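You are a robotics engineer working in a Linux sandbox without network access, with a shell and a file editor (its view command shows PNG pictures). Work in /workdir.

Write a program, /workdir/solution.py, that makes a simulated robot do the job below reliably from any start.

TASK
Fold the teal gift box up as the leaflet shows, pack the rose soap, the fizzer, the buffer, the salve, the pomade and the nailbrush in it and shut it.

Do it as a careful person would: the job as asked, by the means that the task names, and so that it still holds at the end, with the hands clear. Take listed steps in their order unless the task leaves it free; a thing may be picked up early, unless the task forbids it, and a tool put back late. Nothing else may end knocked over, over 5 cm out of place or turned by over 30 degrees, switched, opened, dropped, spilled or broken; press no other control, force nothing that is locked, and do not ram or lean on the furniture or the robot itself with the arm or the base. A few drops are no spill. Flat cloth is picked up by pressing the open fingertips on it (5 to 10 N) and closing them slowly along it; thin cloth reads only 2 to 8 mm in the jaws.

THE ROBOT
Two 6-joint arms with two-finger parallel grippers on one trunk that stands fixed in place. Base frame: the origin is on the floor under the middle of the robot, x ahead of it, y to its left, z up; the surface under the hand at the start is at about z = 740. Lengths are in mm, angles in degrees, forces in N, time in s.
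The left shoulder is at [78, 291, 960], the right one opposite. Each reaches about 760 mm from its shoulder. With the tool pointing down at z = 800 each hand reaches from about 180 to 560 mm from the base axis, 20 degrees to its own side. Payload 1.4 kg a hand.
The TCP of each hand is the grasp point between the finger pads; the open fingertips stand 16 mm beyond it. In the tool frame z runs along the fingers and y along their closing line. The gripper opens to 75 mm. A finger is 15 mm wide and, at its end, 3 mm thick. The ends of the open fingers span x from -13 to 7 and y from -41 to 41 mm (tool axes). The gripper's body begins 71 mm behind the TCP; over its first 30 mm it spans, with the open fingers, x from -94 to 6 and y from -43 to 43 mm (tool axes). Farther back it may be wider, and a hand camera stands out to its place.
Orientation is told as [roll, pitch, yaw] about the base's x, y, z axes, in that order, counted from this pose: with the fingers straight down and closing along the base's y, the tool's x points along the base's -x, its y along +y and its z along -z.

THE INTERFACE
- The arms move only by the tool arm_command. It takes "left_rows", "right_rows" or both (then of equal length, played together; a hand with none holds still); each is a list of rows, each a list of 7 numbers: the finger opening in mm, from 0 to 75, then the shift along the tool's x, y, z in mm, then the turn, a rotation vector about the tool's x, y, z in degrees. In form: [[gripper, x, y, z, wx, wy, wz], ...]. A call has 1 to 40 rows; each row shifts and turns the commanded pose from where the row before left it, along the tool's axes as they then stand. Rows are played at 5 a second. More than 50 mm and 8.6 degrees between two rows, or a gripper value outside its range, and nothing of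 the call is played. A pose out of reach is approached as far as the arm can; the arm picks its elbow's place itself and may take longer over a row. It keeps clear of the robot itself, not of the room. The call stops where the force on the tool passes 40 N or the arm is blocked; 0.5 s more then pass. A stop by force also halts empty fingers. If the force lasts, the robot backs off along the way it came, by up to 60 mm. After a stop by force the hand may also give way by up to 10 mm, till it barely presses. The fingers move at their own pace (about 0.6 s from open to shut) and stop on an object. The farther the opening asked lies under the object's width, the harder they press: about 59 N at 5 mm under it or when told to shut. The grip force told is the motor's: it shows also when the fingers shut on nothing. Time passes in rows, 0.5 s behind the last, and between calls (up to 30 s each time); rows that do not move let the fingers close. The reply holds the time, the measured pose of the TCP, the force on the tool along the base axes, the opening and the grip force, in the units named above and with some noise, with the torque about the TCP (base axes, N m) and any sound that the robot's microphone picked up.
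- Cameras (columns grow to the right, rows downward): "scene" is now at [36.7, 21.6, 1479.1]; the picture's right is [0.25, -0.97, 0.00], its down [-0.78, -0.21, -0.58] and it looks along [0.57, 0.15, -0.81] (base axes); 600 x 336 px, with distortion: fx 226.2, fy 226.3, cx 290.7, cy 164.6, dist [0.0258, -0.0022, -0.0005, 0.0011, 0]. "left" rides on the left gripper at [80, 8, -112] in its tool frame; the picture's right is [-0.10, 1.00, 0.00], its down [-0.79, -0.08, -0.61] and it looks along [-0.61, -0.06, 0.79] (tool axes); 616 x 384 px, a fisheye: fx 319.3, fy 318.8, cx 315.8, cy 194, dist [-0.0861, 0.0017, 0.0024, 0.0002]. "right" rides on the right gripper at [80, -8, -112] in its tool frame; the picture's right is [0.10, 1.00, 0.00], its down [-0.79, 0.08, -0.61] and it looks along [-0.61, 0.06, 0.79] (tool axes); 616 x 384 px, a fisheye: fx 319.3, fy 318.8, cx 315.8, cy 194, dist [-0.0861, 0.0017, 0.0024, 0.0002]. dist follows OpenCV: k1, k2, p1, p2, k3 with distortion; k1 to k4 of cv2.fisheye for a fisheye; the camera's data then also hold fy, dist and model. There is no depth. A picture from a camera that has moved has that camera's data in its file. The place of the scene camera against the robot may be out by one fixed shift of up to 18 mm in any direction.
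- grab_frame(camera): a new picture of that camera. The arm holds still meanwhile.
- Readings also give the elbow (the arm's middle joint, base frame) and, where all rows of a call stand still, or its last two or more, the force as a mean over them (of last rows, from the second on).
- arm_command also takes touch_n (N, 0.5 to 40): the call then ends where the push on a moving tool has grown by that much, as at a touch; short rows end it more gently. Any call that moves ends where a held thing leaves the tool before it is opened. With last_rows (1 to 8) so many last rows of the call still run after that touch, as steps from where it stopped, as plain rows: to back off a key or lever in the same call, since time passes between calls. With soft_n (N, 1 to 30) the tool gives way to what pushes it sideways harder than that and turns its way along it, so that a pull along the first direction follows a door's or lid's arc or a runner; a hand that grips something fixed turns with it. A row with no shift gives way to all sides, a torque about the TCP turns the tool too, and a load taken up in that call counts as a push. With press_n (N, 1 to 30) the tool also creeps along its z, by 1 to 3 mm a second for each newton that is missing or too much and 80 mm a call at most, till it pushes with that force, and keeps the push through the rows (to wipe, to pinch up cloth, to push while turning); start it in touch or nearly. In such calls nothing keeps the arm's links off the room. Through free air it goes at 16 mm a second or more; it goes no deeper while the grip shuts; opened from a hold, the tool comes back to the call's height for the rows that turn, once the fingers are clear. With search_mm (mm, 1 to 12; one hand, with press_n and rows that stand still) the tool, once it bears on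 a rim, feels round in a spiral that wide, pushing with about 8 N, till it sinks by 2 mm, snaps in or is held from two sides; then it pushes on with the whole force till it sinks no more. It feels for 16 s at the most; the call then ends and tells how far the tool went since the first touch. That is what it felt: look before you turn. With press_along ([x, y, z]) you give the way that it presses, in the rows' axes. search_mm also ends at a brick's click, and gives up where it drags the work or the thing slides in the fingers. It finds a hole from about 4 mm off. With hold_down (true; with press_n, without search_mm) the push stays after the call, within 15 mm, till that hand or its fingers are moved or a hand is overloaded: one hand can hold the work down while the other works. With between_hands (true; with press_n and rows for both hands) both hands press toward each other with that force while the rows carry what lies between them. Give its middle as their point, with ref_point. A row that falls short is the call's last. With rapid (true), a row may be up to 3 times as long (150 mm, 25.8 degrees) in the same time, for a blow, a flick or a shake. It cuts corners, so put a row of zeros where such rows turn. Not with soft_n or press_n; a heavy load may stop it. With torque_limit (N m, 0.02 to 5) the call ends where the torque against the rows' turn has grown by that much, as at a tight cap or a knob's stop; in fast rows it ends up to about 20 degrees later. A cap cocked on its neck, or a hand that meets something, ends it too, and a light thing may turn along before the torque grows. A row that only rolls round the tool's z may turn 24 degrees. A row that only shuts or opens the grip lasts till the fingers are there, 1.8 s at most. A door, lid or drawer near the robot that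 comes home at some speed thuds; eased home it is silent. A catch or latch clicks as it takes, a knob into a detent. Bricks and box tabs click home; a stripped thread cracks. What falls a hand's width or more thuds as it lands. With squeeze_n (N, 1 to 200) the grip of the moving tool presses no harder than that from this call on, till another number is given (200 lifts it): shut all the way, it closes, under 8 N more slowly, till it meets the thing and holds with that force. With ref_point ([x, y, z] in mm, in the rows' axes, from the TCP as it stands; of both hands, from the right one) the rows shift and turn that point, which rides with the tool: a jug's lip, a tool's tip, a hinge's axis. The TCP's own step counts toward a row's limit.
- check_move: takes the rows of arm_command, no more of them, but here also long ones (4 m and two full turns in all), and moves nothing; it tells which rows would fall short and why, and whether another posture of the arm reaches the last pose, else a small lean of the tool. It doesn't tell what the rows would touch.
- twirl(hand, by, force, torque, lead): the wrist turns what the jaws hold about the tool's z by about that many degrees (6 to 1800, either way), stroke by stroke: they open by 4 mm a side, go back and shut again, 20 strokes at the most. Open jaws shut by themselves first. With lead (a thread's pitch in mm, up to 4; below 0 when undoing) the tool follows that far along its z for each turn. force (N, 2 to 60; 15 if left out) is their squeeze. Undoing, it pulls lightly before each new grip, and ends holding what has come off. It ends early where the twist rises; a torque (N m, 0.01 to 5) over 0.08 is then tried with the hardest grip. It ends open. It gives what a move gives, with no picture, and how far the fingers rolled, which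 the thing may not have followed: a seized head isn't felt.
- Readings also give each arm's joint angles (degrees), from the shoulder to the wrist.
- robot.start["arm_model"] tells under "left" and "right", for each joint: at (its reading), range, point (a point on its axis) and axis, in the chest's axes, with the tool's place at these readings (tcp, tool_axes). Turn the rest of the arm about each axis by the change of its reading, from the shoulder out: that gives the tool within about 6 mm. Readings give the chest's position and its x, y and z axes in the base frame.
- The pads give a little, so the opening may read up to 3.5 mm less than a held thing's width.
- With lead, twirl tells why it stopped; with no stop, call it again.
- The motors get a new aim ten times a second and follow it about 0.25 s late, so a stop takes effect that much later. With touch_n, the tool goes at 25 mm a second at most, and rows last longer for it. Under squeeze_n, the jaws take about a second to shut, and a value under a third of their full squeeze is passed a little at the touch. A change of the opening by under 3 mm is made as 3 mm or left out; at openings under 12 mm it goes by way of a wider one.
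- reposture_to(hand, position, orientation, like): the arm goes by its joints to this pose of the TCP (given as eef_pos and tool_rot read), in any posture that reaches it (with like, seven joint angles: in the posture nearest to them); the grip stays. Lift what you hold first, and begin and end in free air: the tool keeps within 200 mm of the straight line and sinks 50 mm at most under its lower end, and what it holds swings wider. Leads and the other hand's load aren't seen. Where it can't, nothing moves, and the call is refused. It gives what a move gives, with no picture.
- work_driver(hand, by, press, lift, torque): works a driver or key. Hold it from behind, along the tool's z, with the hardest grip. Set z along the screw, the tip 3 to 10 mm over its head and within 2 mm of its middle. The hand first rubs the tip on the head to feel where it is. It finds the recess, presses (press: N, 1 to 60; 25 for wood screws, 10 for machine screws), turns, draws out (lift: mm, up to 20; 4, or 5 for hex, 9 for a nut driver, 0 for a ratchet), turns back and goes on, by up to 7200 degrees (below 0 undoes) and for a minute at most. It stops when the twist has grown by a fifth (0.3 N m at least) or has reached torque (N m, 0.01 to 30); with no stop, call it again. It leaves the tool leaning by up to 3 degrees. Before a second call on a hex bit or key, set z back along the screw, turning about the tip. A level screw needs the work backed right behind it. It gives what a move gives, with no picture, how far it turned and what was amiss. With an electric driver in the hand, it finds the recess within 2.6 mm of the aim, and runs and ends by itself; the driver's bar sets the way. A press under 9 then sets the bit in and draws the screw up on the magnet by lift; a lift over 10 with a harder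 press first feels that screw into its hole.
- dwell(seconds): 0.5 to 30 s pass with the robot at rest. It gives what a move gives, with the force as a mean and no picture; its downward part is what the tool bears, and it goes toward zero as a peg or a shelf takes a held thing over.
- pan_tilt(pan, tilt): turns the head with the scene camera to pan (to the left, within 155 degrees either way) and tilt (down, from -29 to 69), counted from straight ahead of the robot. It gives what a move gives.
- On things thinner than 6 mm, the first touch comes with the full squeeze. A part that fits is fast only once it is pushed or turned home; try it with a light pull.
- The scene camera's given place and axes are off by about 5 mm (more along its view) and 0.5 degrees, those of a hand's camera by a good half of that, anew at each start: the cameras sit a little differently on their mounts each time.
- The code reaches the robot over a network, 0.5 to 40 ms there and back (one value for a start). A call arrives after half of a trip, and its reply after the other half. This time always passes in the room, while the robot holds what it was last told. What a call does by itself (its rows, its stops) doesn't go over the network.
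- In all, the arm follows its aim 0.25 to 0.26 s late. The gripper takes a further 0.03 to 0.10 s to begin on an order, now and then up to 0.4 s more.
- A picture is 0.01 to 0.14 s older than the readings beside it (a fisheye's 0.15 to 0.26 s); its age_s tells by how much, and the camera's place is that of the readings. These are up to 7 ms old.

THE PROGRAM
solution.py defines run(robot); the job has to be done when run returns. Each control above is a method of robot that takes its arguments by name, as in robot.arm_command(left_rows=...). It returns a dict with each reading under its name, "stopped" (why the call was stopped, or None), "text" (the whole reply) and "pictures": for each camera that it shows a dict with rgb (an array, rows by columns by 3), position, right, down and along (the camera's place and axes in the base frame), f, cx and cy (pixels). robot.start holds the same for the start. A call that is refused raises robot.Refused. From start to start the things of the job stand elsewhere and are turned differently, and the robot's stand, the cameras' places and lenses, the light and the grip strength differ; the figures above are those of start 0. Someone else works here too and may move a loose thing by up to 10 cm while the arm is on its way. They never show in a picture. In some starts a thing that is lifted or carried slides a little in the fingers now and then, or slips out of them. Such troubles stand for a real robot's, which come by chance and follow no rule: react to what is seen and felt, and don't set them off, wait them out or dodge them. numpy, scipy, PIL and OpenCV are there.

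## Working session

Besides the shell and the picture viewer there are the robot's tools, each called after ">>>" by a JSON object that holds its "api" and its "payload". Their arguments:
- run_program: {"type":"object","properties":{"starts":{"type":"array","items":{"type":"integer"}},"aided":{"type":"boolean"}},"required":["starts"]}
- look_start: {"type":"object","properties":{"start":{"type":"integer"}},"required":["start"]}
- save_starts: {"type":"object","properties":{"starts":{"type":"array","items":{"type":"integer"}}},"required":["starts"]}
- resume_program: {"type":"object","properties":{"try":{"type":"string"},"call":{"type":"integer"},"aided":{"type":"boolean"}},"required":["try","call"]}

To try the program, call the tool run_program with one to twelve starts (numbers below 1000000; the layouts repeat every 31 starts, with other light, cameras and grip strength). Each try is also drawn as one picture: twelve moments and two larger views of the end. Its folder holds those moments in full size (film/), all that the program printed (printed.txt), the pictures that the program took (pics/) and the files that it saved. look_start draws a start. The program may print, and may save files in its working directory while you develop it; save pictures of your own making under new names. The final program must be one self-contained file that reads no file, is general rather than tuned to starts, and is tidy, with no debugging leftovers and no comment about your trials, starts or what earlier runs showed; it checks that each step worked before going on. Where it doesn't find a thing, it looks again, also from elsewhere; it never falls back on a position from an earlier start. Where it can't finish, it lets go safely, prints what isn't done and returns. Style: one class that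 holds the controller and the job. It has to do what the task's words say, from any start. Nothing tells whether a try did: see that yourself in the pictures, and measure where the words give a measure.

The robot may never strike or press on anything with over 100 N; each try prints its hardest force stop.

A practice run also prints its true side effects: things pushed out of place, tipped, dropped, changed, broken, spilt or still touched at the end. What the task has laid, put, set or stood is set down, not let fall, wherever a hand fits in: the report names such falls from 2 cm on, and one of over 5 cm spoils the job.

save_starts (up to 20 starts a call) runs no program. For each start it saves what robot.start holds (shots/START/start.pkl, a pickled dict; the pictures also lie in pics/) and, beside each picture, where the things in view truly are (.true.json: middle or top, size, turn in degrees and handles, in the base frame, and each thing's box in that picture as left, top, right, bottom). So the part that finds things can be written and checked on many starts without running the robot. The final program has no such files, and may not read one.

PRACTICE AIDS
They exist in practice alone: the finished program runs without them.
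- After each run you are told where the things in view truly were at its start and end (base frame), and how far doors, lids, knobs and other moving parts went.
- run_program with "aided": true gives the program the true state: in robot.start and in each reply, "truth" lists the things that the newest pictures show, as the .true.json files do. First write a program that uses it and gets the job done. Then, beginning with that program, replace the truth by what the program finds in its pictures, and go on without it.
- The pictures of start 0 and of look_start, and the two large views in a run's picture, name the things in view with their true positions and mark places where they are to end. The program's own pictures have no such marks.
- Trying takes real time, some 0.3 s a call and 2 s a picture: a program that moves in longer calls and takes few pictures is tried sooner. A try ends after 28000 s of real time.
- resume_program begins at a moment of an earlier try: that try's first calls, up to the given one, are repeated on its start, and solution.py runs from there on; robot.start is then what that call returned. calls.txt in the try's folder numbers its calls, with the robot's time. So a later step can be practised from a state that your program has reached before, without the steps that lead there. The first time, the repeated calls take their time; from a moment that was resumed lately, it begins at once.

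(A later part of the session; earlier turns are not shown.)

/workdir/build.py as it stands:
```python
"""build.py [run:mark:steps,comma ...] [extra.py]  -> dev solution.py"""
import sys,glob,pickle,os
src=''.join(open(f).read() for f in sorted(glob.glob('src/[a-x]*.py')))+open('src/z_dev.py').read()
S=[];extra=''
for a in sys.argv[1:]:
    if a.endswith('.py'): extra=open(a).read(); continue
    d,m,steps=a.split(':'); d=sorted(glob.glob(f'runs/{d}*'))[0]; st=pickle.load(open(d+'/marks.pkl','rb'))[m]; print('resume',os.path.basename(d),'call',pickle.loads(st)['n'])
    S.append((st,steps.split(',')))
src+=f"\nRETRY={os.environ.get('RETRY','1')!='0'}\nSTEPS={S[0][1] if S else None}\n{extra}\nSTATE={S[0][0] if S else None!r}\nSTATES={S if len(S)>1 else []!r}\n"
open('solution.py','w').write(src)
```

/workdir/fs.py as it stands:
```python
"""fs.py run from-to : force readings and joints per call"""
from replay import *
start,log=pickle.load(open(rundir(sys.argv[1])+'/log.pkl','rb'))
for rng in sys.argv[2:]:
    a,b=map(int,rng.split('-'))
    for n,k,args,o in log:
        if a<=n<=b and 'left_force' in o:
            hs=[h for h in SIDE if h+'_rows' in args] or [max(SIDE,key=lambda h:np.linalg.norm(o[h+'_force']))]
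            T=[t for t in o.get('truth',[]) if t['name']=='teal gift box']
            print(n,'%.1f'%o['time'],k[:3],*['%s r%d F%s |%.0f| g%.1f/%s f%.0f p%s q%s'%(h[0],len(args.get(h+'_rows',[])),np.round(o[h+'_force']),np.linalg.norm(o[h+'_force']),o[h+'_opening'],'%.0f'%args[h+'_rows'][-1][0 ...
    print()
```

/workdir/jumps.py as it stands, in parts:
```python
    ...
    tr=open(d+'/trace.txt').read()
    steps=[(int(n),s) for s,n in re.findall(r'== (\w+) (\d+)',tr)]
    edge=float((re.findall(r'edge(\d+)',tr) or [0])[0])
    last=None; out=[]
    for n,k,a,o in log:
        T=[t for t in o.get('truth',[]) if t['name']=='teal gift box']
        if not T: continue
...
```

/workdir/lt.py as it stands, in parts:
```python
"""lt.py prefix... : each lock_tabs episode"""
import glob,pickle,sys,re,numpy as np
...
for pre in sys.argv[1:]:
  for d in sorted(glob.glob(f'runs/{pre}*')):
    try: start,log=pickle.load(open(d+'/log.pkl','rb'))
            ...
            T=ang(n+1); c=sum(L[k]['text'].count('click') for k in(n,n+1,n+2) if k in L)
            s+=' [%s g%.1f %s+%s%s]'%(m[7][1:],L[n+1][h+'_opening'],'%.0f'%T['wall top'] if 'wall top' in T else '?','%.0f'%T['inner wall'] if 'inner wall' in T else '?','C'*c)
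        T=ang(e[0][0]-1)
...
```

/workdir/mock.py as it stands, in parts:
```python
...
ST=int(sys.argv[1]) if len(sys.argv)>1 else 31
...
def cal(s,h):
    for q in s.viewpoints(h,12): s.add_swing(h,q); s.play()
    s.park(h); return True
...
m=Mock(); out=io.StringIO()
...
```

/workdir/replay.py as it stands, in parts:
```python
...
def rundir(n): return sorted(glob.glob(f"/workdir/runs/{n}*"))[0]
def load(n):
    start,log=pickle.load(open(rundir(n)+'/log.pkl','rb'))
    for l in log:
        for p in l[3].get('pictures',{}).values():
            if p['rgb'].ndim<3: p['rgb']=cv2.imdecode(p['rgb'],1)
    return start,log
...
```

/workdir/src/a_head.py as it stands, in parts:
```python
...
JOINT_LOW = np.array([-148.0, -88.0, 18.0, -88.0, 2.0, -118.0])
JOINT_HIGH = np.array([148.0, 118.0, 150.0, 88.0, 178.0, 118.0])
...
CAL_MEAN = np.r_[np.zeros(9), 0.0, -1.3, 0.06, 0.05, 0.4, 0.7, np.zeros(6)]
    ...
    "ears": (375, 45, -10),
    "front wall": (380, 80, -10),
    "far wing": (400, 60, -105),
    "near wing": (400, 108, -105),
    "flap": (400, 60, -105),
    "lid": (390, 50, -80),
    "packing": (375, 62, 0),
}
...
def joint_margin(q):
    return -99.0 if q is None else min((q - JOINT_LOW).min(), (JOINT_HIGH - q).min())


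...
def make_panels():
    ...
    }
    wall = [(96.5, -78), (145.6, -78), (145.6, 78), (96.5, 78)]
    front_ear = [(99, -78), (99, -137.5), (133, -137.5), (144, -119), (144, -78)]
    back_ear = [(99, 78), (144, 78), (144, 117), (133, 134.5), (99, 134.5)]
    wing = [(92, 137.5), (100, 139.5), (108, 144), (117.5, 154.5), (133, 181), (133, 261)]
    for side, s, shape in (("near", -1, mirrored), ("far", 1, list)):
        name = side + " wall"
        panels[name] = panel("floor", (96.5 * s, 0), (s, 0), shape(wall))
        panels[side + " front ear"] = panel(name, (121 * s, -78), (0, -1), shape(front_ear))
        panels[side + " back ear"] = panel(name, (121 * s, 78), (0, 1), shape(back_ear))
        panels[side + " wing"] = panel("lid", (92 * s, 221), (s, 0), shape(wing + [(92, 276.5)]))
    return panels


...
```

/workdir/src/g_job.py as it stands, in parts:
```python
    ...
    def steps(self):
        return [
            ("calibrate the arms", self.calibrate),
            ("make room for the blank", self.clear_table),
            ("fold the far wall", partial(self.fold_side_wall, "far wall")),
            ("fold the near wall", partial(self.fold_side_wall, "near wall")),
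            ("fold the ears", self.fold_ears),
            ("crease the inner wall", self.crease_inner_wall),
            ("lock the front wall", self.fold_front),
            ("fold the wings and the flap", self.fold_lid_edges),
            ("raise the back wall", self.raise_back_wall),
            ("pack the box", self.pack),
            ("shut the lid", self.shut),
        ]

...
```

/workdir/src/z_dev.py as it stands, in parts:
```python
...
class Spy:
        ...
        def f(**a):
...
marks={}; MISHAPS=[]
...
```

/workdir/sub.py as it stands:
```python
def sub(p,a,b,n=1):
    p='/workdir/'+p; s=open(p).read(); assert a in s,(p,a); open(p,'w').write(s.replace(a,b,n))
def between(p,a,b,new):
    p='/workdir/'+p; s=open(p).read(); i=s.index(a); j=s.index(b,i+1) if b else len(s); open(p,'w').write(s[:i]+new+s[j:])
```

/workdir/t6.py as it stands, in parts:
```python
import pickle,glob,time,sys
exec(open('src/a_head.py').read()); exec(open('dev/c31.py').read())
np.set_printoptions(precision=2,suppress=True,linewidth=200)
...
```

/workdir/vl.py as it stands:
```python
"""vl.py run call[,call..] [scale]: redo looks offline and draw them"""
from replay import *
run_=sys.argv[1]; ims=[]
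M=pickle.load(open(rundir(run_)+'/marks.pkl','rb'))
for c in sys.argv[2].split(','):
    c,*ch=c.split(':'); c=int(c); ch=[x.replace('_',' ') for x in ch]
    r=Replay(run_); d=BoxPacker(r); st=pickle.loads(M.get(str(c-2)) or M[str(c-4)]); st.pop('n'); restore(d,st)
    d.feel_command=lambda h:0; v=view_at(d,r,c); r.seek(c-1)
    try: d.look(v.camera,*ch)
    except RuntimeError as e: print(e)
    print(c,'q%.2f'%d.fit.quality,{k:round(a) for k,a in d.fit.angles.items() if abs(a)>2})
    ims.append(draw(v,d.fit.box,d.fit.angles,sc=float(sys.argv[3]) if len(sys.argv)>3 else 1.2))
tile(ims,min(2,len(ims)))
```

```bash
cd /workdir && sh='s/roll_in/ri/; s/lock_tabs/lt/; s/inner wall/iw/; s/front wall/fw/; s/ front ear/fe/g'; sed -n '/== ears/,/MISHAP 528/p' runs/091_start141/trace.txt | sed -e "$sh" | cut -c1-150 | head -40; echo; sed -n '/== shut/,$p' runs/091_start129/trace.txt | grep -E "=|look|press_lid|insist" | sed -e "$sh" | cut -c1-150 | sed -n '8,60p'
```

```text
== ears 472 F412,-38/2@479q0.82 look 483 r q0.97 
 look 486 l q0.91 
 F370,-4/1@496q0.82 . 497 hold l at 1 202 76 e 1 2 -2 F -0 -0 -3 g0/0 f0 box=369,-21,y1,t0
 look 499 l q0.99 
 . 500 hold l at -1 203 4 e -1 3 1 F -0 0 -16 g0/0 f0 
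 . 501 fold_ear r at 83 -116 73 e 2 0 1 F 0 -0 -0 g60/60 f0 
 look 503 r q1.00 farfe~0(0) 
 . 504 fold_ear r at 104 -118 49 e 2 -2 0 F 0 -0 -2 g69/70 f0 
 . 505 grip r at 95 -118 46 e -8 -2 -2 F 2 -1 -2 g5/5 f5 farfe=14
LL . 509 fold_ear147 r at 81 -46 50 e -1 1 -1 F 0 1 0 g5/5 f3 farfe=147
 . 510 fold_ear75 r at 66 -88 97 e -0 -1 -2 F 0 -0 4 g50/50 f0 farfe=82
 look 514 r q0.91 farfe~82(82) 
 . 515 fold_ear r at -85 -109 92 e -1 1 1 F 0 0 -1 g60/60 f0 
 look 517 r q0.92 nearfe~3(-0) 
 . 518 fold_ear r at -103 -115 48 e -1 1 -1 F -0 1 -4 g70/70 f0 
 . 519 grip r at -93 -113 48 e 8 3 -1 F -2 1 -3 g3/5 f21 box=364,-21,y-1,t0 nearfe=20 near wall=88
L . 522 fold_ear147 r at -86 -46 49 e -4 -0 -2 F 0 -0 -1 g6/5 f1 nearfe=142 box=357,-22,y-2,t0 near wall=88
 . 523 fold_ear75 r at -68 -89 98 e -1 -1 -0 F 1 -1 5 g50/50 f0 nearfe=75 near wall=79
 look 527 r q0.97 nearfe~-24(75) box=319,-22,y-10,t0
  !! 528 right hand out of reach, approached as far as the arm can: row 15 (row 15: the arm would meet the robot's body; short by 4.0 mm and 2.0 degre
 . 528 add_line r at -82 -104 62 e 0 0 0 F -0 0 -0 g70/70 f0 
Could not ears: stopped in row 15 (right hand): the arm was blocked (arm near the robot's body); the commanded pose is now the measured one

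 MISHAP 528 stopped in row 15 (right hand): the arm was blocked (arm near the robot's body); the comma [('fold_ear', 1331), ('add_reach', 862), ('add_

 . 1058 square_rim l at -1 -77 54 e -1 0 4 F -0 0 -20 g0/0 f0 rim=83 iw=96
 . 1059 square_rim l at -3 -77 53 e -3 1 3 F -0 0 -26 g0/0 f0 rim=87 iw=93
 . 1060 square_rim l at -5 -77 50 e -5 0 -0 F -0 -0 -30 g0/0 f0 rim=89 iw=92
 look 1065 l q0.91 
 . 1074 bring_lid_over r at 1 129 178 e 1 0 2 F 1 -4 -1 g0/0 f0 lid=4
 . 1075 bring_lid_over r at 3 53 175 e 3 2 2 F 0 -5 -2 g0/0 f0 lid=11
 . 1076 bring_lid_over r at 4 18 156 e 4 1 3 F 0 -4 -3 g0/0 f0 lid=30
 . 1077 bring_lid_over r at 4 -7 133 e 4 -2 5 F -0 -3 -4 g1/0 f0 lid=46
 . 1078 bring_lid_over r at 4 -20 102 e 4 -2 3 F -0 -2 -5 g0/0 f0 lid=63
 look 1082 l q0.74 lid~71(63) flap~8(54) 
 . 1089 tuck_flap r at 2 -16 126 e 3 1 1 F 0 -2 -2 g0/0 f0 lid=60
 . 1090 tuck_flap r at 3 87 45 e 4 1 3 F 1 -4 -2 g0/0 f0 back wall=90
 . 1091 tuck_flap l at 0 -88 87 e 0 -12 -1 F -0 5 -4 g31/31 f0 box=382,71,y-180,t0 flap=99 back wall=85 near back ear=89 far back ear=89 lid=71
 . 1092 tuck_flap l at 0 -88 81 e 0 -15 -1 F 0 6 -3 g31/31 f0 flap=102 lid=72
 . 1093 tuck_flap l at -0 -85 77 e -0 -15 -3 F 0 6 -3 g31/30 f0 flap=110
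 . 1094 tuck_flap l at 0 -80 77 e 0 -14 -4 F -0 7 -3 g31/29 f0 flap=121
 . 1095 tuck_flap l at 0 -79 79 e 0 -12 -5 F -0 6 -2 g31/29 f0 flap=124
 . 1096 tuck_flap l at -1 -62 87 e -1 4 2 F -0 2 -1 g28/29 f0 box=382,76,y-180,t0 back wall=82 flap=95 lid=47
 . 1097 tuck_flap l at -4 -58 64 e -4 12 2 F 0 0 1 g28/29 f0 box=382,91,y-180,t0 back wall=68 lid=43
 . 1098 press_lid l at -3 -53 59 e -3 -1 8 F 1 1 -6 g50/50 f0 box=382,93,y-179,t0 back wall=65
 . 1098 press_lid r at 4 83 46 e 4 -3 4 F 1 -2 -1 g0/0 f0 
 . 1099 insist l at -3 -53 59 e -3 -1 8 F 1 3 -10 g50/50 f0 
 . 1100 insist l at -3 -53 59 e -3 -1 8 F 1 3 -11 g50/50 f0 
 . 1101 insist l at -4 -53 59 e -4 -1 8 F 1 3 -11 g50/50 f0 
 . 1102 insist l at -3 -53 59 e -3 -1 8 F 1 3 -11 g50/50 f0 
 . 1103 press_lid l at 0 -53 110 e 0 -1 -0 F 0 -1 3 g50/50 f0 flap=69
 . 1104 tuck_flap r at 2 127 78 e 2 2 4 F 1 -1 -1 g0/0 f0 lid=40 back wall=49
 look 1109 l q0.63 lid~77(40) 
 MISHAP 1109 the box is not where it was [('shut', 1691), ('look', 2114), ('look', 1021)]
 look 1120 l q0.86 
 . 1124 grip l at 3 -76 35 e 3 2 2 F 0 -0 3 g9/0 f31 box=382,90,y-180,t0
 . 1125 take_tray l at 3 -81 34 e 3 -3 1 F -1 1 -2 g9/0 f31 box=384,80,y-179,t0
 look 1127 l q1.00 
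 . 1129 grip l at 4 -80 35 e 4 -3 2 F -1 1 -0 g30/30 f0 rim=86 iw=93
 look 1134 l q0.93 
 . 1140 square_rim l at -3 -77 53 e -3 1 3 F 0 0 -26 g1/0 f0 rim=89 iw=91
 look 1146 l q0.98 
 . 1155 bring_lid_over r at 1 95 59 e 1 -1 1 F 0 -4 -2 g0/0 f0 back wall=69
 . 1156 bring_lid_over r at 1 78 61 e 1 1 1 F -0 -4 -3 g0/0 f0 back wall=86
 . 1157 bring_lid_over r at 1 73 64 e 1 2 -3 F 0 -3 -2 g0/0 f0 back wall=88 lid=44
 . 1158 bring_lid_over r at 2 48 81 e 2 4 -5 F -1 -3 -3 g0/0 f0 lid=50 back wall=90
 . 1159 bring_lid_over r at 2 -7 93 e 2 6 -4 F -1 -3 -4 g0/0 f0 lid=66
 look 1163 l q0.91 lid~65(66) flap~69(69) 
 . 1169 tuck_flap l at -4 -75 95 e -4 0 -3 F 0 0 1 g32/31 f0 lid=71
 . 1172 tuck_flap l at -3 -76 87 e -3 -0 -1 F 0 1 -0 g32/31 f0 back wall=87 lid=75
 . 1173 tuck_flap l at -4 -73 80 e -4 -0 -2 F 0 1 0 g32/31 f0 flap=79 lid=77
 . 1174 tuck_flap l at -4 -71 78 e -4 -2 -3 F 0 2 0 g29/30 f1 flap=87
 . 1175 tuck_flap l at -4 -68 79 e -4 -2 -3 F 1 3 -0 g29/29 f1 flap=94
 . 1176 tuck_flap l at -4 -67 80 e -4 -1 -3 F 0 3 -0 g29/29 f1 flap=96
 . 1177 tuck_flap l at -5 -69 60 e -5 0 -2 F 1 3 -0 g29/29 f1 flap=98 lid=84
 . 1178 press_lid l at -2 -53 50 e -2 -1 -1 F 0 -0 -2 g50/50 f0 flap=86
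 . 1178 press_lid r at 4 86 45 e 5 -0 3 F 1 -3 -2 g0/0 f0 
 . 1179 insist l at -2 -53 49 e -2 -1 -2 F 0 -0 -1 g50/50 f0 
```

```bash
cd /workdir && python3 vl.py 091_start129 1109:lid 1.3; cp v/a.png v/b.png; python3 - <<'EOF'
import cv2,glob
a=cv2.imread('v/b.png'); f=cv2.imread('runs/091_start154/film.png'); print(f.shape)
h=f.shape[0]; b=f[int(h*0.6):]; b=cv2.resize(b,None,fx=a.shape[0]/b.shape[0],fy=a.shape[0]/b.shape[0])
import numpy as np
cv2.imwrite('v/a.png',np.hstack([a,b[:a.shape[0],:b.shape[1]//2]]))
EOF
```

```text
the box is not where it was
1109 q0.58 {'front wall': 89, 'rim': 90, 'inner wall': 90, 'back wall': 102, 'lid': 81, 'flap': 88, 'near wall': 90, 'near front ear': 90, 'near back ear': 90, 'near wing': 91, 'far wall': 90, 'far front ear': 90, 'far back ear': 90, 'far wing': 93}
(1000, 1280, 3)
```

View /workdir/v/a.png

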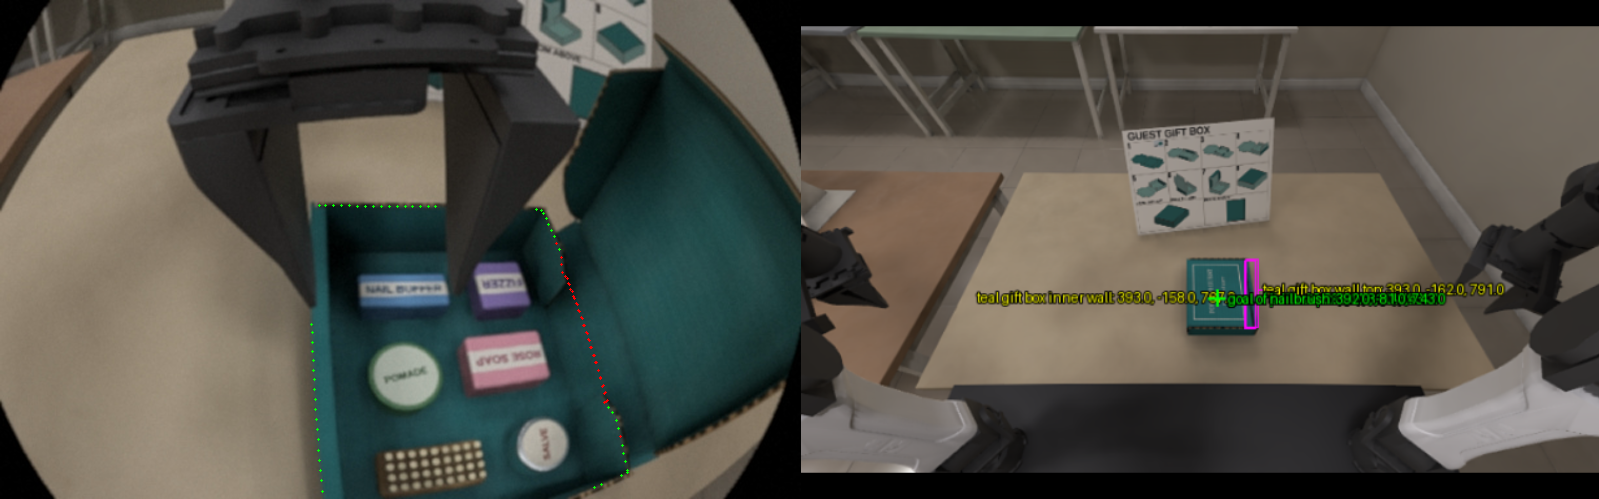

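```bash
cd /workdir && python3 fs.py 091_start141 519-528 | cut -c1-210; python3 - <<'EOF'
from replay import *
start,log=pickle.load(open(rundir('091_start141')+'/log.pkl','rb'))
for n,k,a,o in log:
    if 519<=n<=528 and 'left_force' in o: print(n,o['left_eef_pos'],o['left_force'])
EOF
cat src/c_sight.py | sed -n 1,125p
```

```text
519 1000.0 arm r r1 F[-2. -2.  2.] |3| g2.7/5 f21 p[ 271. -124.  786.] q[ 31.  16. 136.  27.  90.  99.] 15.0  [364.0, -21.0, 742.0] y-1 t0
520 1000.9 arm r r40 F[ 0. -1. -0.] |1| g5.5/5 f1 p[ 269. -125.  786.] q[ 31.  16. 136.  27.  90.  99.]  stopped in row 1 (ri [364.0, -21.0, 742.0] y0 t0
521 1009.5 arm l r40 F[-0.  0. 18.] |18| g0.0/0 f0 p[364. 178. 757.] q[ 23.  38. 108.  34.  91.   0.] r r40 F[-4. -3.  1.] |5| g5.5/5 f2 p[281. -71. 790.] q[ 46.  33. 108.  40.  89.  -7.]   [357.0, -22.0, 742.0
522 1010.6 arm r r3 F[2. 2. 1.] |3| g5.5/5 f1 p[280. -67. 788.] q[ 48.  33. 108.  39.  89. -12.]   [357.0, -22.0, 742.0] y-2 t0
523 1016.7 arm r r28 F[-0.  0. -2.] |2| g50.3/50 f0 p[ 294. -106.  836.] q[ 34.  22. 113.  46.  90.  46.]   [357.0, -22.0, 742.0] y-2 t0
524 1017.4 arm r r1 F[4. 2. 0.] |4| g50.3/50 f0 p[ 295. -104.  839.] q[ 34.  20. 114.  45.  90.  46.]   [357.0, -22.0, 742.0] y-2 t0
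525 1018.1 arm r r1 F[-4. -2.  0.] |4| g50.3/50 f0 p[ 294. -106.  835.] q[ 34.  22. 113.  46.  90.  45.]   [319.0, -22.0, 742.0] y-10 t0
526 1019.1 dwe l r0 F[ 0.  1. 16.] |16| g0.0/ f0 p[363. 177. 758.] q[ 23.  38. 108.  34.  91.   0.]   [319.0, -22.0, 742.0] y-10 t0
528 1022.9 arm r r16 F[-3. -1. -0.] |3| g70.2/70 f0 p[ 217. -107.  821.] q[ 40.   6. 138.  37.  89. 100.]  stopped in row 15 (r [319.0, -22.0, 742.0] y-10 t0

519 [364.5, 177.8, 757.3] [0.1, 1.4, 15.7]
520 [364.5, 178.5, 758.8] [0.6, 0.3, 0.3]
521 [363.7, 177.5, 757.3] [-0.2, 0.5, 17.6]
522 [363.7, 177.5, 757.3] [-0.2, 1.7, 16.6]
523 [363.7, 177.5, 757.3] [-0.4, 0.6, 17.6]
524 [363.7, 177.5, 757.3] [-0.4, 0.4, 16.8]
525 [363.3, 177.0, 757.5] [-1.2, 1.0, 15.4]
526 [363.3, 177.0, 757.5] [0.4, 1.4, 15.5]
528 [363.2, 177.3, 758.9] [-0.1, -0.8, 0.6]
    # ------------------------------------------------------------------- sight

    def snap(self, camera):
        """Take a picture and give it the camera's calibrated place."""
        self.wait()
        picture = self.heed(self.robot.grab_frame(camera=camera))["pictures"][camera]
        rgb = np.asarray(picture["rgb"], np.float32)
        r, g, b = cv2.split(cv2.GaussianBlur(rgb, (0, 0), 0.7))
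        u, _, v = np.linalg.svd(np.column_stack([picture[k] for k in ("right", "down", "along")]))
        view = SimpleNamespace(
            camera=camera,
            rgb=rgb,
            teal=np.clip((np.minimum(g, b) - r - 0.3 * abs(g - b)) / (g + b + 10) / 0.22, 0, 1),
            focal=np.array([picture["f"], picture.get("fy", picture["f"])]),
            centre=np.array([picture["cx"], picture["cy"]]),
            distortion=np.array(picture.get("dist", [0.0] * 5), float),
            fisheye=picture.get("model") == "fisheye",
            mount=frame(u @ v, picture["position"]),
            arms=np.vstack([self.spheres(hand) for hand in SIDE]),
        )
        if camera in SIDE:
            view.joints = self.joints(camera)
            p, R = forward_kinematics(camera, view.joints)[:2]
            view.mount = np.linalg.inv(frame(R, p)) @ view.mount
        T = self.camera_frame(view)
        view.axes, view.eye = T[:3, :3], T[:3, 3]
        return view

    def camera_frame(self, view, cal=None):
        if view.camera == "scene":
            return self.head @ view.mount
        cal = self.arms[view.camera].cal if cal is None else cal
        p, R, _ = true_pose(view.camera, view.joints, cal)
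        return frame(R, p) @ view.mount @ frame(turn(cal[15:18]), cal[18:21])

    @staticmethod
    def laid_flat(box):
        """The nearest pose in which the box's floor lies on the table."""
        x = unit(box[:3, 0] * [1, 1, 0])
        y = np.cross(EZ, x) * np.sign(np.linalg.det(box))
        return frame(np.column_stack([x, y, EZ]), [*box[:2, 3], TABLE])

    def box_guesses(self, view, yaws, shapes):
        """Poses and shapes in which the box covers the largest teal patch, the best first."""
        labels = cv2.connectedComponents(np.uint8(view.teal > 0.5))[1]
        pixels = np.argwhere(np.ones(labels.shape)[::4, ::4]) * 4
        rays = sight_lines(view, pixels[:, ::-1])
        spots = at_height(view, rays, TABLE)
        near = (abs(spots[:, :2] - [420, 0]) < [330, 520]).all(1) & unhidden(view, rays)
        rays, spots, labels = rays[near], spots[near], labels[tuple(pixels[near].T)]
        if not labels.any():
            return []
        patch = labels == np.bincount(labels)[1:].argmax() + 1
        guesses = []
        for yaw, angles in product(yaws, shapes):
            box = frame(turn(yaw * EZ) @ self.box[:3, :3], spots[patch].mean(0))
            for _ in range(3):
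                covered = np.isfinite(cast(view.eye, rays, panel_frames(box, angles))).any(0)
                if covered.any():
                    box[:3, 3] += spots[patch].mean(0) - spots[covered].mean(0)
            guesses.append(((covered != patch).sum(), box, angles))
        return [guess[1:] for guess in sorted(guesses, key=lambda guess: guess[0])]

    @staticmethod
    def scan_creases(view, fit, pivot, spread, names):
        """Improve a fit by trying every angle for some of the creases.

        Folding a side wall right over bends its ears backward, so these are tried with it.
        """
        steep = [name for name in names if fit.angles[name] > 70]
        most = {name: 0 for name in EARS if PANELS[name].parent in steep}
        most.update(dict.fromkeys(names, 120))
        for name in sorted(most, key=CREASES.index):
            shut = {"back wall": 92, "lid": min(181 - fit.angles["back wall"], 97)}
            support = {}
            for angle in np.arange(shut.get(name, most[name]), -33 if name in EARS else -2, -4.0):
                frames = panel_frames(fit.box, {**fit.angles, name: angle})
                points, away, _, clear = outline(view, frames)
                found = find_edges(view, points, away, clear, 4)[1] if clear.any() else clear
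                support[angle] = (found - 0.4) @ clear
            for angle in sorted(support, key=support.get)[-2:]:
                angles = {**fit.angles, name: angle}
                other = fit_box(view, fit.box, angles, pivot, spread, (6, 4, 3))
                if other.support > fit.support + 0.04 * abs(other.angles[name] - fit.angles[name]):
                    fit = other
        return fit

    def find_box(self, yaws=range(-40, 41, 10), changed=()):
        """With both arms out of the way, find the box in the scene camera's picture."""
        self.park(*SIDE)
        shapes = [self.angles]
        if "back wall" in changed:
            changed = [name for name in changed if name != "flap"]  # it is edge on from here
            for back, lid in product((0, 32, 52, 70, 88), (0, 25, 50, 70, 90)):
                shapes.append({**self.angles, "back wall": back, "lid": lid})
        doubt = 1.0 if np.allclose(self.head, np.eye(4)) else 0.01
        loose = 0.1 + 10.0 * np.isin(CREASES, changed)
        spread = np.r_[20, 20, doubt * np.array([12, 0.5, 0.5]), 8, loose]
        for pan, tilt in ((0, 62), (15, 52), (-15, 52)):
            self.heed(self.robot.pan_tilt(pan=pan, tilt=tilt))
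            view = self.snap("scene")
            guesses = (self.box, self.angles), *self.box_guesses(view, yaws, shapes)[:5]
            fits = [
                fit_box(view, box, angles, box[:3, 3], spread, (10, 6, 4, 2, 2))
                for box, angles in guesses
            ]
            fit = max(fits, key=lambda fit: fit.support)
            fit = self.scan_creases(view, fit, fit.box[:3, 3], spread, changed)
            if fit.quality > 0.7:
                self.box, self.angles = self.laid_flat(fit.box), {**fit.angles, **self.locked}
                self.head = self.box @ np.linalg.inv(fit.box) @ self.head
                return
        raise RuntimeError("the box cannot be found")

    def refit(self, view, tip, changed):
        """Fit the box to a close view, in which some creases may be far from their last angles."""
        loose = [0.3 + 0.03 * abs(self.angles[n]) * (n not in self.locked) for n in CREASES]
        loose += 15.0 * np.isin(CREASES, list(changed))
        loose += 6.0 * np.array([n in EARS and PANELS[n].parent in changed for n in CREASES])
        spread = np.r_[8, 8, 2.5, 0.4, 0.4, 3, loose]
        fit = fit_box(view, self.box, self.angles, tip, spread, (30, 16, 8, 4, 3))
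        return self.scan_creases(view, fit, tip, spread, changed)

    def look(self, hand, *changed, least=0.6):
        """Measure the box from a hand's camera; changed are creases that were just worked."""
```

```bash
cd /workdir && python3 vl.py 091_start129 1082:lid:flap,1163:lid:flap 1.2
```

```text
1082 q0.91 {'front wall': 90, 'rim': 90, 'inner wall': 90, 'back wall': 91, 'lid': 63, 'flap': 52, 'near wall': 90, 'near front ear': 90, 'near back ear': 92, 'near wing': 92, 'far wall': 90, 'far front ear': 90, 'far back ear': 90, 'far wing': 93}
1163 q0.91 {'front wall': 90, 'rim': 90, 'inner wall': 90, 'back wall': 91, 'lid': 65, 'flap': 69, 'near wall': 90, 'near front ear': 90, 'near back ear': 92, 'near wing': 91, 'far wall': 90, 'far front ear': 90, 'far back ear': 91, 'far wing': 89}
```

View /workdir/v/a.png

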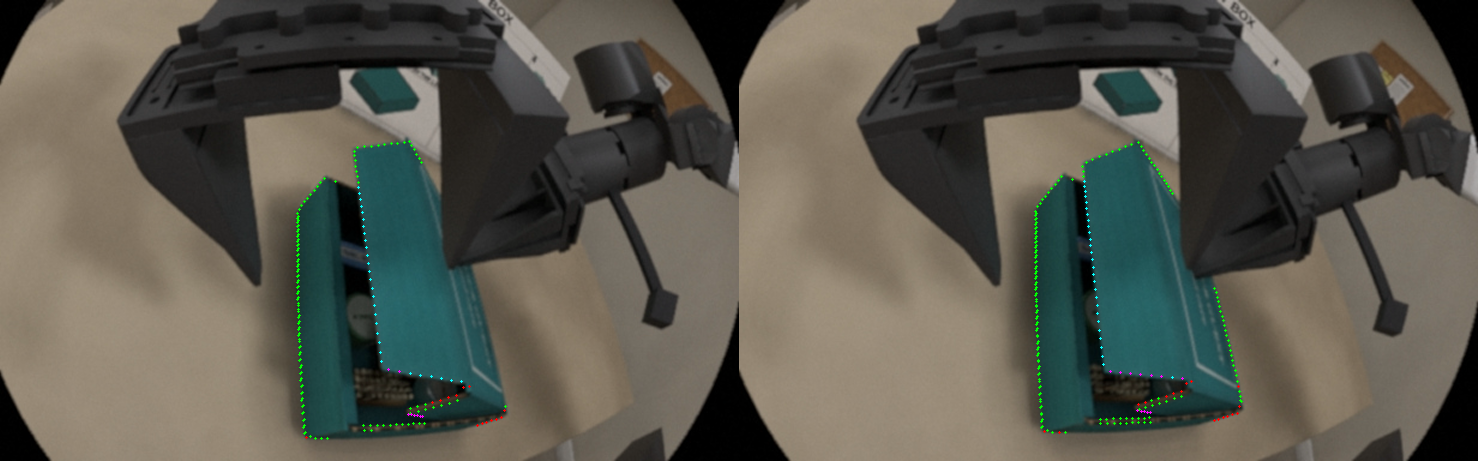

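```bash
cd /workdir && cat > jumps2.py <<'EOF'
"""jumps2.py prefix... : time spent per inset, and box moves outside the slides"""
import glob,pickle,sys,re,numpy as np
from types import SimpleNamespace
H=np.zeros(30)
for pre in sys.argv[1:]:
  for d in sorted(glob.glob(f'runs/{pre}*')):
    try: start,log=pickle.load(open(d+'/log.pkl','rb'))
    except FileNotFoundError: continue
    tr=open(d+'/trace.txt').read()
    steps=[(int(n),s) for s,n in re.findall(r'== (\w+) (\d+)',tr)]
    edge=float((re.findall(r'edge(\d+)',tr) or [0])[0])
    last=None; out=[]; t0=0
    for n,k,a,o in log:
        T=[t for t in o.get('truth',[]) if t['name']=='teal gift box']
        if not T or 'time' not in o or 'left_eef_pos' not in o or T[0]['centre'][2]<700: continue
        b=np.array([*T[0]['centre'][:2],T[0]['yaw']]); P=np.array([o[h+'_eef_pos'] for h in('left','right')])
        if last is not None:
            H[int(np.clip((last[0]-edge)//5,0,29))]+=o['time']-t0
            dd=b-last; dd[2]=(dd[2]+180)%360-180
            low=(P[:,2]<795)&(P0[:,2]<795)
            carried=any(low[i] and np.linalg.norm((P-P0)[i,:2])>0.6*np.linalg.norm(dd[:2]) for i in(0,1))
            if abs(dd[0])>9 and not carried: out.append('%d %s in%.0f d%s'%(n,max(s for s in steps if s[0]<=n)[1],last[0]-edge,dd.astype(int)))
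        last=b; t0=o['time']; P0=P
    if out: print(d[5:],'edge',edge,' | '.join(out))
print({i*5:int(h) for i,h in enumerate(H) if h})
EOF
python3 jumps2.py 087 088 089 091; ls shots/9/pics | head; python3 -c "
import json,glob
for f in glob.glob('shots/9/pics/*scene*.true.json'): print([ (t['name']) for t in (lambda j: j if isinstance(j,list) else j.get('things',j))(json.load(open(f)))])"
```

```text
087_start21 edge 212.0 567 inner in156 d[10  5 -4]
087_start33 edge 275.0 840 flap in130 d[27  3  5]
087_start59 edge 330.0 898 flap in73 d[22  3 -5]
087_start6 edge 330.0 890 flap in69 d[19 -5  5]
088_start13 edge 212.0 427 near_wall in288 d[13  3  1] | 440 near_wall in327 d[15  1 -3] | 795 lid_edges in185 d[-11  -3  -2] | 949 lid_edges in188 d[16 -1  3]
088_start16 edge 288.0 930 lid_edges in102 d[20 -6  5] | 989 pack in98 d[-15  72  -1]
088_start18 edge 340.0 307 far_wall in53 d[10  3  0] | 323 far_wall in62 d[-12   0  -1] | 807 lid_edges in101 d[10 -3  1]
088_start25 edge 285.0 810 lid_edges in104 d[23 -6  5]
088_start27 edge 228.0 418 near_wall in235 d[-56 -19  -5] | 744 lid_edges in173 d[-12  -1  -3] | 886 lid_edges in177 d[21 -7  4]
088_start29 edge 210.0 469 near_wall in195 d[18  6 -2] | 1074 lid_edges in167 d[21 -7  5]
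088_start5 edge 220.0 549 inner in159 d[11  0  4]
089_start32 edge 280.0 747 lid_edges in125 d[21 -5  5]
089_start34 edge 278.0 546 inner in111 d[11 -3 -3] | 805 lid_edges in119 d[20 -1  4]
089_start36 edge 232.0 586 near_wall in174 d[12 -3 -1] | 726 inner in150 d[11  0  4] | 1029 lid_edges in169 d[23 -5 -5]
089_start37 edge 322.0 955 lid_edges in77 d[12 -6  4]
089_start40 edge 325.0 862 lid_edges in82 d[25 -4  4]
089_start45 edge 275.0 392 near_wall in135 d[11  2  1] | 812 lid_edges in133 d[23 -6  5]
089_start46 edge 335.0 403 near_wall in96 d[10  1  2] | 1033 lid_edges in58 d[17 -4  5]
089_start50 edge 280.0 539 inner in104 d[13 -6 -3] | 824 lid_edges in117 d[21  1  4]
089_start52 edge 212.0 659 lid_edges in190 d[-10  -2  -3] | 769 lid_edges in191 d[23 -3  5]
089_start53 edge 280.0 457 near_wall in134 d[12  2  2] | 606 inner in109 d[11 -1 -4] | 879 lid_edges in113 d[19 -1  3]
091_start124 edge 235.0 358 near_wall in180 d[11 -1  2] | 783 lid_edges in169 d[23  0  4]
091_start128 edge 220.0 997 lid_edges in182 d[18 -6  4]
091_start129 edge 240.0 803 lid_edges in159 d[21 -4 -4]
091_start134 edge 282.0 796 lid_edges in111 d[23  0  4]
091_start135 edge 230.0 718 lid_edges in166 d[-11   2  -3] | 862 lid_edges in167 d[22 -6  5]
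091_start141 edge 280.0 525 ears in77 d[-38   0  -8] | 831 lid_edges in112 d[26 -4  1] | 949 lid_edges in126 d[21 -3  4]
091_start144 edge 220.0 406 near_wall in184 d[12  1  1] | 567 inner in159 d[11  5 -4] | 942 lid_edges in184 d[21  1  5]
091_start147 edge 210.0 931 lid_edges in176 d[19 -3  3]
091_start148 edge 265.0 918 lid_edges in153 d[13 -4  5]
091_start150 edge 220.0 561 inner in167 d[10 -3 -2] | 823 lid_edges in184 d[19  1  4]
091_start152 edge 325.0 574 inner in81 d[-80  14 -26] | 579 inner in3 d[-31  27 -17]
091_start154 edge 212.0 291 far_wall in165 d[10 -4  2] | 376 near_wall in207 d[-11  -4  -1] | 884 lid_edges in191 d[24 -4  5]
{0: 6, 25: 40, 30: 239, 35: 274, 40: 483, 45: 843, 50: 1690, 55: 1135, 60: 1147, 65: 1345, 70: 1900, 75: 955, 80: 1347, 85: 2184, 90: 1693, 95: 2468, 100: 2767, 105: 2446, 110: 2580, 115: 2059, 120: 2192, 125: 2627, 130: 1190, 135: 2105, 140: 2197, 145: 37239}
000_left.json
000_left.png
000_left.true.json
000_right.json
000_right.png
000_right.true.json
000_scene.json
000_scene.png
000_scene.true.json
['teal gift box', 'rose soap', 'teal gift box inside', 'fizzer', 'buffer', 'salve', 'pomade', 'nailbrush', 'teal gift box left back ear', 'teal gift box left lid wing', 'teal gift box left side', 'teal gift box lid', 'teal gift box back wall', 'teal gift box left front ear', 'teal gift box lid flap', 'teal gift box inner wall']
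```

```bash
cd /workdir && cat mock.py; cat rch.py; for d in runs/08[789]* runs/091*; do echo -n "$(( ${d##*start} % 31 )):$(grep -o -m1 'edge[0-9]*' $d/trace.txt 2>/dev/null | head -1 | cut -c5-) "; done | tr ' ' '\n' | sort -n | uniq | tr '\n' ' '
```

```text
"""kinematic dry run of solution.py; vision is stubbed"""
import sys,io,contextlib,pickle,numpy as np
g={}; exec(compile(open(__import__('os').environ.get('SOL','solution.py')).read(),'solution.py','exec'),g); globals().update({k:v for k,v in g.items() if not k.startswith('__')})
import lib
ST=int(sys.argv[1]) if len(sys.argv)>1 else 31
JOINT_STIFFNESS[:]=1e9; JOINT_FRICTION[:]=1e-6
R0=np.diag([-1.,1,-1]); D=[]; msgs=[]
class Mock:
    mock=True
    class Refused(Exception): pass
    def __init__(s):
        s.start=pickle.loads(STATE)['reading'] if STATE else lib.start(ST); s.L={**s.start,'text':'time','truth':[],'stopped':None}
        s.T={h:(np.array(s.L[h+'_eef_pos']),lib.rpy(*s.L[h+'_tool_rot'])) for h in SIDE}; s.n=0
    def arm_command(s,left_rows=None,right_rows=None,**k):
        rows={h:r for h,r in (('left',left_rows),('right',right_rows)) if r}; w={}; d=D[0]; s.n+=1
        for i in range(len(left_rows or right_rows)):
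            for h,r in rows.items():
                r=r[i]; assert np.linalg.norm(r[1:4])<50 and np.linalg.norm(r[4:])<8.6,r
                p,R=s.T[h]; p=p+R@r[1:4]; R=R@turn(r[4:]); s.T[h]=p,R; q=inverse_kinematics(h,p,R)
                s.L.update({h+'_eef_pos':list(p),h+'_tool_rot':list(lib.to_rpy(R)),h+'_joint angles':list(np.insert(q,2,0)),h+'_opening':r[0]})
                if joint_margin(q)<3: w[h+' q']=q.round()
            B={h:arm_spheres(h,inverse_kinematics(h,*s.T[h]),d.arms[h].cal,s.L[h+'_opening']) for h in SIDE}
            a,b=B['left'],B['right']; m=(np.linalg.norm(a[:,None,:3]-b[:,:3],axis=2)-a[:,3:]-b[:,3]).min()
            if m<20: w['hands']=round(min(w.get('hands',99),m))
            for h in rows:
                C=B[h]; z=(C[56:,2]-C[56:,3]).min()-740
                if z<22: w[h+' table']=round(min(z,w.get(h+' table',99)))
                C=C[:-6]; z=(np.hypot(np.maximum(C[:,0]-160-d.arms[h].cal[6],0),np.maximum(C[:,2]-893,0))-C[:,3]).min()
                if z<15: w[h+' deck']=round(min(z,w.get(h+' deck',99)))
                fr=panel_frames(d.box,d.angles); T=np.array(list(fr.values()))[EDGES.owners]; Pp=np.einsum('nij,nj->ni',T[:,:3,:3],EDGES.points)+T[:,:3,3]
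                Cc=B[h][16:]; dd=np.linalg.norm(Cc[:,None,:3]-Pp,axis=2)-Cc[:,3:]; z=dd.min()
                if z<2 and z<w.get(h+' box',(99,))[0]: i_,j_=np.unravel_index(dd.argmin(),dd.shape); w[h+' box']=(round(z),int(i_+16),list(PANELS)[EDGES.owners[j_]])
                z=(C[:,0]+C[:,3]).max()
                if z>620 and abs(C[0,1])<150: w[h+' xmax']=round(max(z,w.get(h+' xmax',0)))
            s.L['time']+=.2
        if w:
            f=sys._getframe(); ln=[]
            while f:
                if f.f_code.co_filename=='solution.py' and f.f_code.co_name not in('f','play','run','move','reach'): ln.append(f'{f.f_code.co_name}:{f.f_lineno}'+(' '+f.f_locals['name'] if 'name' in f.f_locals else ''))
                f=f.f_back
            ln=[x for x in ln if not x.startswith(('touch','go_ab','hover','grip'))]; key=(tuple(w),ln[0].split(':')[0])
            if key!=getattr(s,'key',0) and not (key[1] in('pry','pinch','bend_over','take_tray','leave_tray','tuck_back_ears','raise_front_wall','bring_lid_over') and all(k.endswith(('box',' q')) for k in w)): msgs.append(f'c{s.n} {w} {ln[:2]}'.replace('array','').replace("'",''))
            s.key=key
        return dict(s.L)
    def dwell(s,**k):
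        n=sys._getframe(3).f_code.co_name
        return {**s.L,**({D[0].front_hand+'_opening':9} if n=='roll_in' else {'text':'time click'})}
    pan_tilt=dwell
def init(s,r):
    BoxPacker.__init__(s,r); D.append(s)
def add_row(s,h):
    if not hasattr(s,'synced'):
        s.synced=1
        for k,a in s.arms.items(): m.T[k]=a.command=forward_kinematics(k,a.goal)[:2]
    BoxPacker.add_row(s,h)
def look(s,h,*c,**k):
    s.arms[h].box=s.box; f=sys._getframe(1)
    if f.f_code.co_name=='fold' and 'reached' in f.f_locals: s.angles[c[0]]=.66*(f.f_locals['plan'].goal-14)
    if f.f_code.co_name=='tuck_back_ears': s.angles[c[0]]+=9
def find_box(s,yaws=(),changed=()):
    s.park(*SIDE)
    if len(yaws)>20: o,y=lib.boxpose(lib.truth(ST)); s.box=frame(turn(y*EZ),o)
def cal(s,h):
    for q in s.viewpoints(h,12): s.add_swing(h,q); s.play()
    s.park(h); return True
EDGE=[235,285,280,270,215,224,337,275,205,342,285,239,285,200,270,330,290,280,335,295,234,215,285,207,270,287,250,229,340,207,207]
def find_items(s):
    s.park(*SIDE)
    if s.table is None:
        T={**lib.truth(ST%31+31 if ST%31<9 else ST),**lib.truth(ST)}; T.setdefault('pomade',{'centre':[750,245],'yaw':0}); e=EDGE[ST%31]; y=lib.boxpose(T)[0][1]
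        room=MAP[::4,::4].reshape(-1,2)
        s.table=SimpleNamespace(edge=e,room=room[(room[:,0]>e+43)&(abs(room[:,1]-y)<590)],stand=np.array([[e+400,y+k] for k in range(-150,100,5) if all(abs(T[i.name]['centre'][1]-y-k)>90 or T[i.name]['centre'][0]<e+350 for i in s.items)]+[[900,0]],float))
        for i in s.items: i.spot,i.yaw=np.array(T[i.name]['centre'][:2],float),T[i.name]['yaw']
    return []
def fetch(s,h,i,spot,yaw=None):
    p=BoxPacker.fetch(s,h,i,spot,yaw)
    if p: print('#',i.name[:3],h[0],i.spot.astype(int),'>',spot.astype(int),'p%.0f'%np.degrees(np.arcsin(-p.take.R[2,0])),'X' if p.span>i.width else '','r%.0f/%.0f'%(p.take.room,p.give.room),end='')
    return p
def rake(s,h,i): print('# RAKE',i.name[:3],end=''); BoxPacker.rake(s,h,i)
Dev.find_items=find_items; Dev.inspect=Dev.check_hold=lambda *a:None; Dev.fetch=fetch; Dev.rake=rake
Dev.in_box=lambda s,h:BoxPacker.in_box(s,h)*(sys._getframe(1).f_code.co_name!='roll_in')
Dev.snap=lambda s,c:None; Dev.__init__=init; Dev.look=look; Dev.find_box=find_box; Dev.calibrate_arm=cal; Dev.add_row=add_row
m=Mock(); out=io.StringIO()
with contextlib.redirect_stdout(out): run(m)
print('\n'.join([l for l in out.getvalue().split('\n') if 'FAIL' in l or '#' in l]+msgs[:int(os.environ.get('N',12))])); print('calls',m.n,'time',round(m.L['time']),'warnings',len(msgs))
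from replay import *
from collections import Counter
np.set_printoptions(precision=1,suppress=True,linewidth=200)
C=pickle.load(open('cals.pkl','rb')); rng=np.random.default_rng(int(sys.argv[1]))
A=np.array([c[h] for c in C.values() for h in SIDE]); mu,cov=A.mean(0),np.cov(A.T)
d=state('089_start37:far_wall')
flat=dict.fromkeys(CREASES,0.)
tray={**flat,**dict.fromkeys(TRAY,89.5),'near back ear':75,'far back ear':75}
cases=[('far wall','far wall','f',flat,143),('near wall','near wall','f',{**flat,'far wall':80},143),('inner wall','front wall','f',{**flat,'far wall':80,'near wall':80,**dict.fromkeys(EARS,72)},165),
 ('near wing','near wing','l',tray,170),('far wing','far wing','l',{**tray,'near wing':92},170),('flap','flap','l',{**tray,'near wing':92,'far wing':92},108)]
R={}
for it in range(int(sys.argv[2])):
    for h in SIDE: d.arms[h].cal=rng.multivariate_normal(mu,cov*1.3)
    d.lid_hand='left' if rng.random()<.8 else 'right'; d.front_hand=OTHER[d.lid_hand]; d.table.edge=rng.choice([230,280,290,325,340])
    for name,st,w,ang,lim in cases:
        hand=d.front_hand if w=='f' else d.lid_hand
        S=d.station(st); k=1 if w=='f' else .3
        d.box=frame(turn(rng.uniform(-4,4)*k*EZ)@S[:3,:3],S[:3,3]+[*rng.uniform(-12,12,2)*k,0]+rng.uniform(0,15)*S[:3,:3]@PANELS[name].outward*rng.choice([-1,1]))
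        for a in (0,55):
            d.angles={**ang,name:a}
            try:
                p=d.plan_pinch(hand,name,lim if a else 125,EZ); r=(p.roll,round(abs(np.degrees(np.arcsin(p.side@PANELS[name].outward)))),abs(p.twist))
            except RuntimeError: r='FAIL'; print(name,a,d.table.edge,d.box[:2,3],d.arms[hand].cal[:9])
            R.setdefault((name,a),Counter())[r]+=1
for k,v in R.items(): print(k,dict(v))
0:235 1:280 2:275 3:278 4:220 5:220 5:232 5:240 6:322 6:330 9:325 9:340 10:282 11:215 11:230 13:212 14:275 15:335 16:288 17:280 18:340 19:280 20:220 21:212 22:280 23:210 24:265 25:285 26:220 27:228 28:325 28:328 28:330 29:210 30:212 
```

```bash
cd /workdir && python3 - <<'EOF'
import glob,pickle,numpy as np
from types import SimpleNamespace
C={}
for d in sorted(glob.glob('runs/08[789]*')+glob.glob('runs/091*')):
    try: st=pickle.loads(pickle.load(open(d+'/marks.pkl','rb'))['clear_table'])
    except Exception as e: continue
    C[int(d.split('start')[1])%31]={h:a.cal for h,a in st['arms'].items()}
print(sorted(C)); pickle.dump(C,open('cal_by_layout.pkl','wb'))
EOF
cat > ed.py <<'EOF'
from sub import *
sub('mock.py',"                if joint_margin(q)<3: w[h+' q']=q.round()\n","""                if joint_margin(q)<3: w[h+' q']=q.round()
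                f=sys._getframe(); key=None
                while f and not key:
                    if f.f_code.co_name in FUN: key=f.f_code.co_name+(':'+f.f_locals.get('name',f.f_locals.get('station','')) if f.f_code.co_name in('fold','fold_ear') else '')
                    f=f.f_back
                if key and joint_margin(q)<WORST.get(key,(99,))[0]: WORST[key]=joint_margin(q),int(np.argmin(np.minimum(q-JOINT_LOW,JOINT_HIGH-q)))+1
""")
sub('mock.py',"class Mock:","""FUN='fold fold_ear raise_front_wall roll_in lock_tabs square_rim take_tray tuck_back_ears raise_back_wall bring_lid_over tuck_flap give slide_blank'.split(); WORST={}
exec(os.environ.get('X',''),g)
class Mock:""")
sub('mock.py',"def cal(s,h):\n","def cal(s,h):\n    s.arms[h].cal=pickle.load(open('cal_by_layout.pkl','rb')).get(ST%31,{h:CAL_MEAN})[h]\n")
sub('mock.py',"print('calls',m.n,","print(*['%s %.0f/q%d,'%(k,*v) for k,v in WORST.items() if v[0]<float(os.environ.get('W',0))],'calls',m.n,")
sub('src/a_head.py','''    "front wall": (380, 80, -10),''','''    "front wall": (380, 108, -10),''')
sub('src/a_head.py','''    "flap": (400, 60, -105),
    "lid": (390, 50, -80),
    "packing": (375, 62, 0),''','''    "flap": (400, 108, -105),
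    "lid": (390, 104, -80),
    "packing": (375, 104, 0),''')
EOF
PYTHONPATH=. python3 ed.py; python3 build.py; for s in 6 9 15 18 28; do (N=0 W=14 python3 mock.py $s 2>&1 | cut -c1-900 > /tmp/m$s.txt &) ; done; sleep 100; for s in 6 9 15 18 28; do echo L$s; grep -v "^== clear" /tmp/m$s.txt | grep -E "FAIL|calls|pack"; done
```

```text
[0, 1, 2, 3, 4, 5, 6, 9, 10, 11, 13, 14, 15, 16, 17, 18, 19, 20, 21, 22, 23, 24, 25, 26, 27, 28, 29, 30]
L6
L9
L15
L18
L28
```

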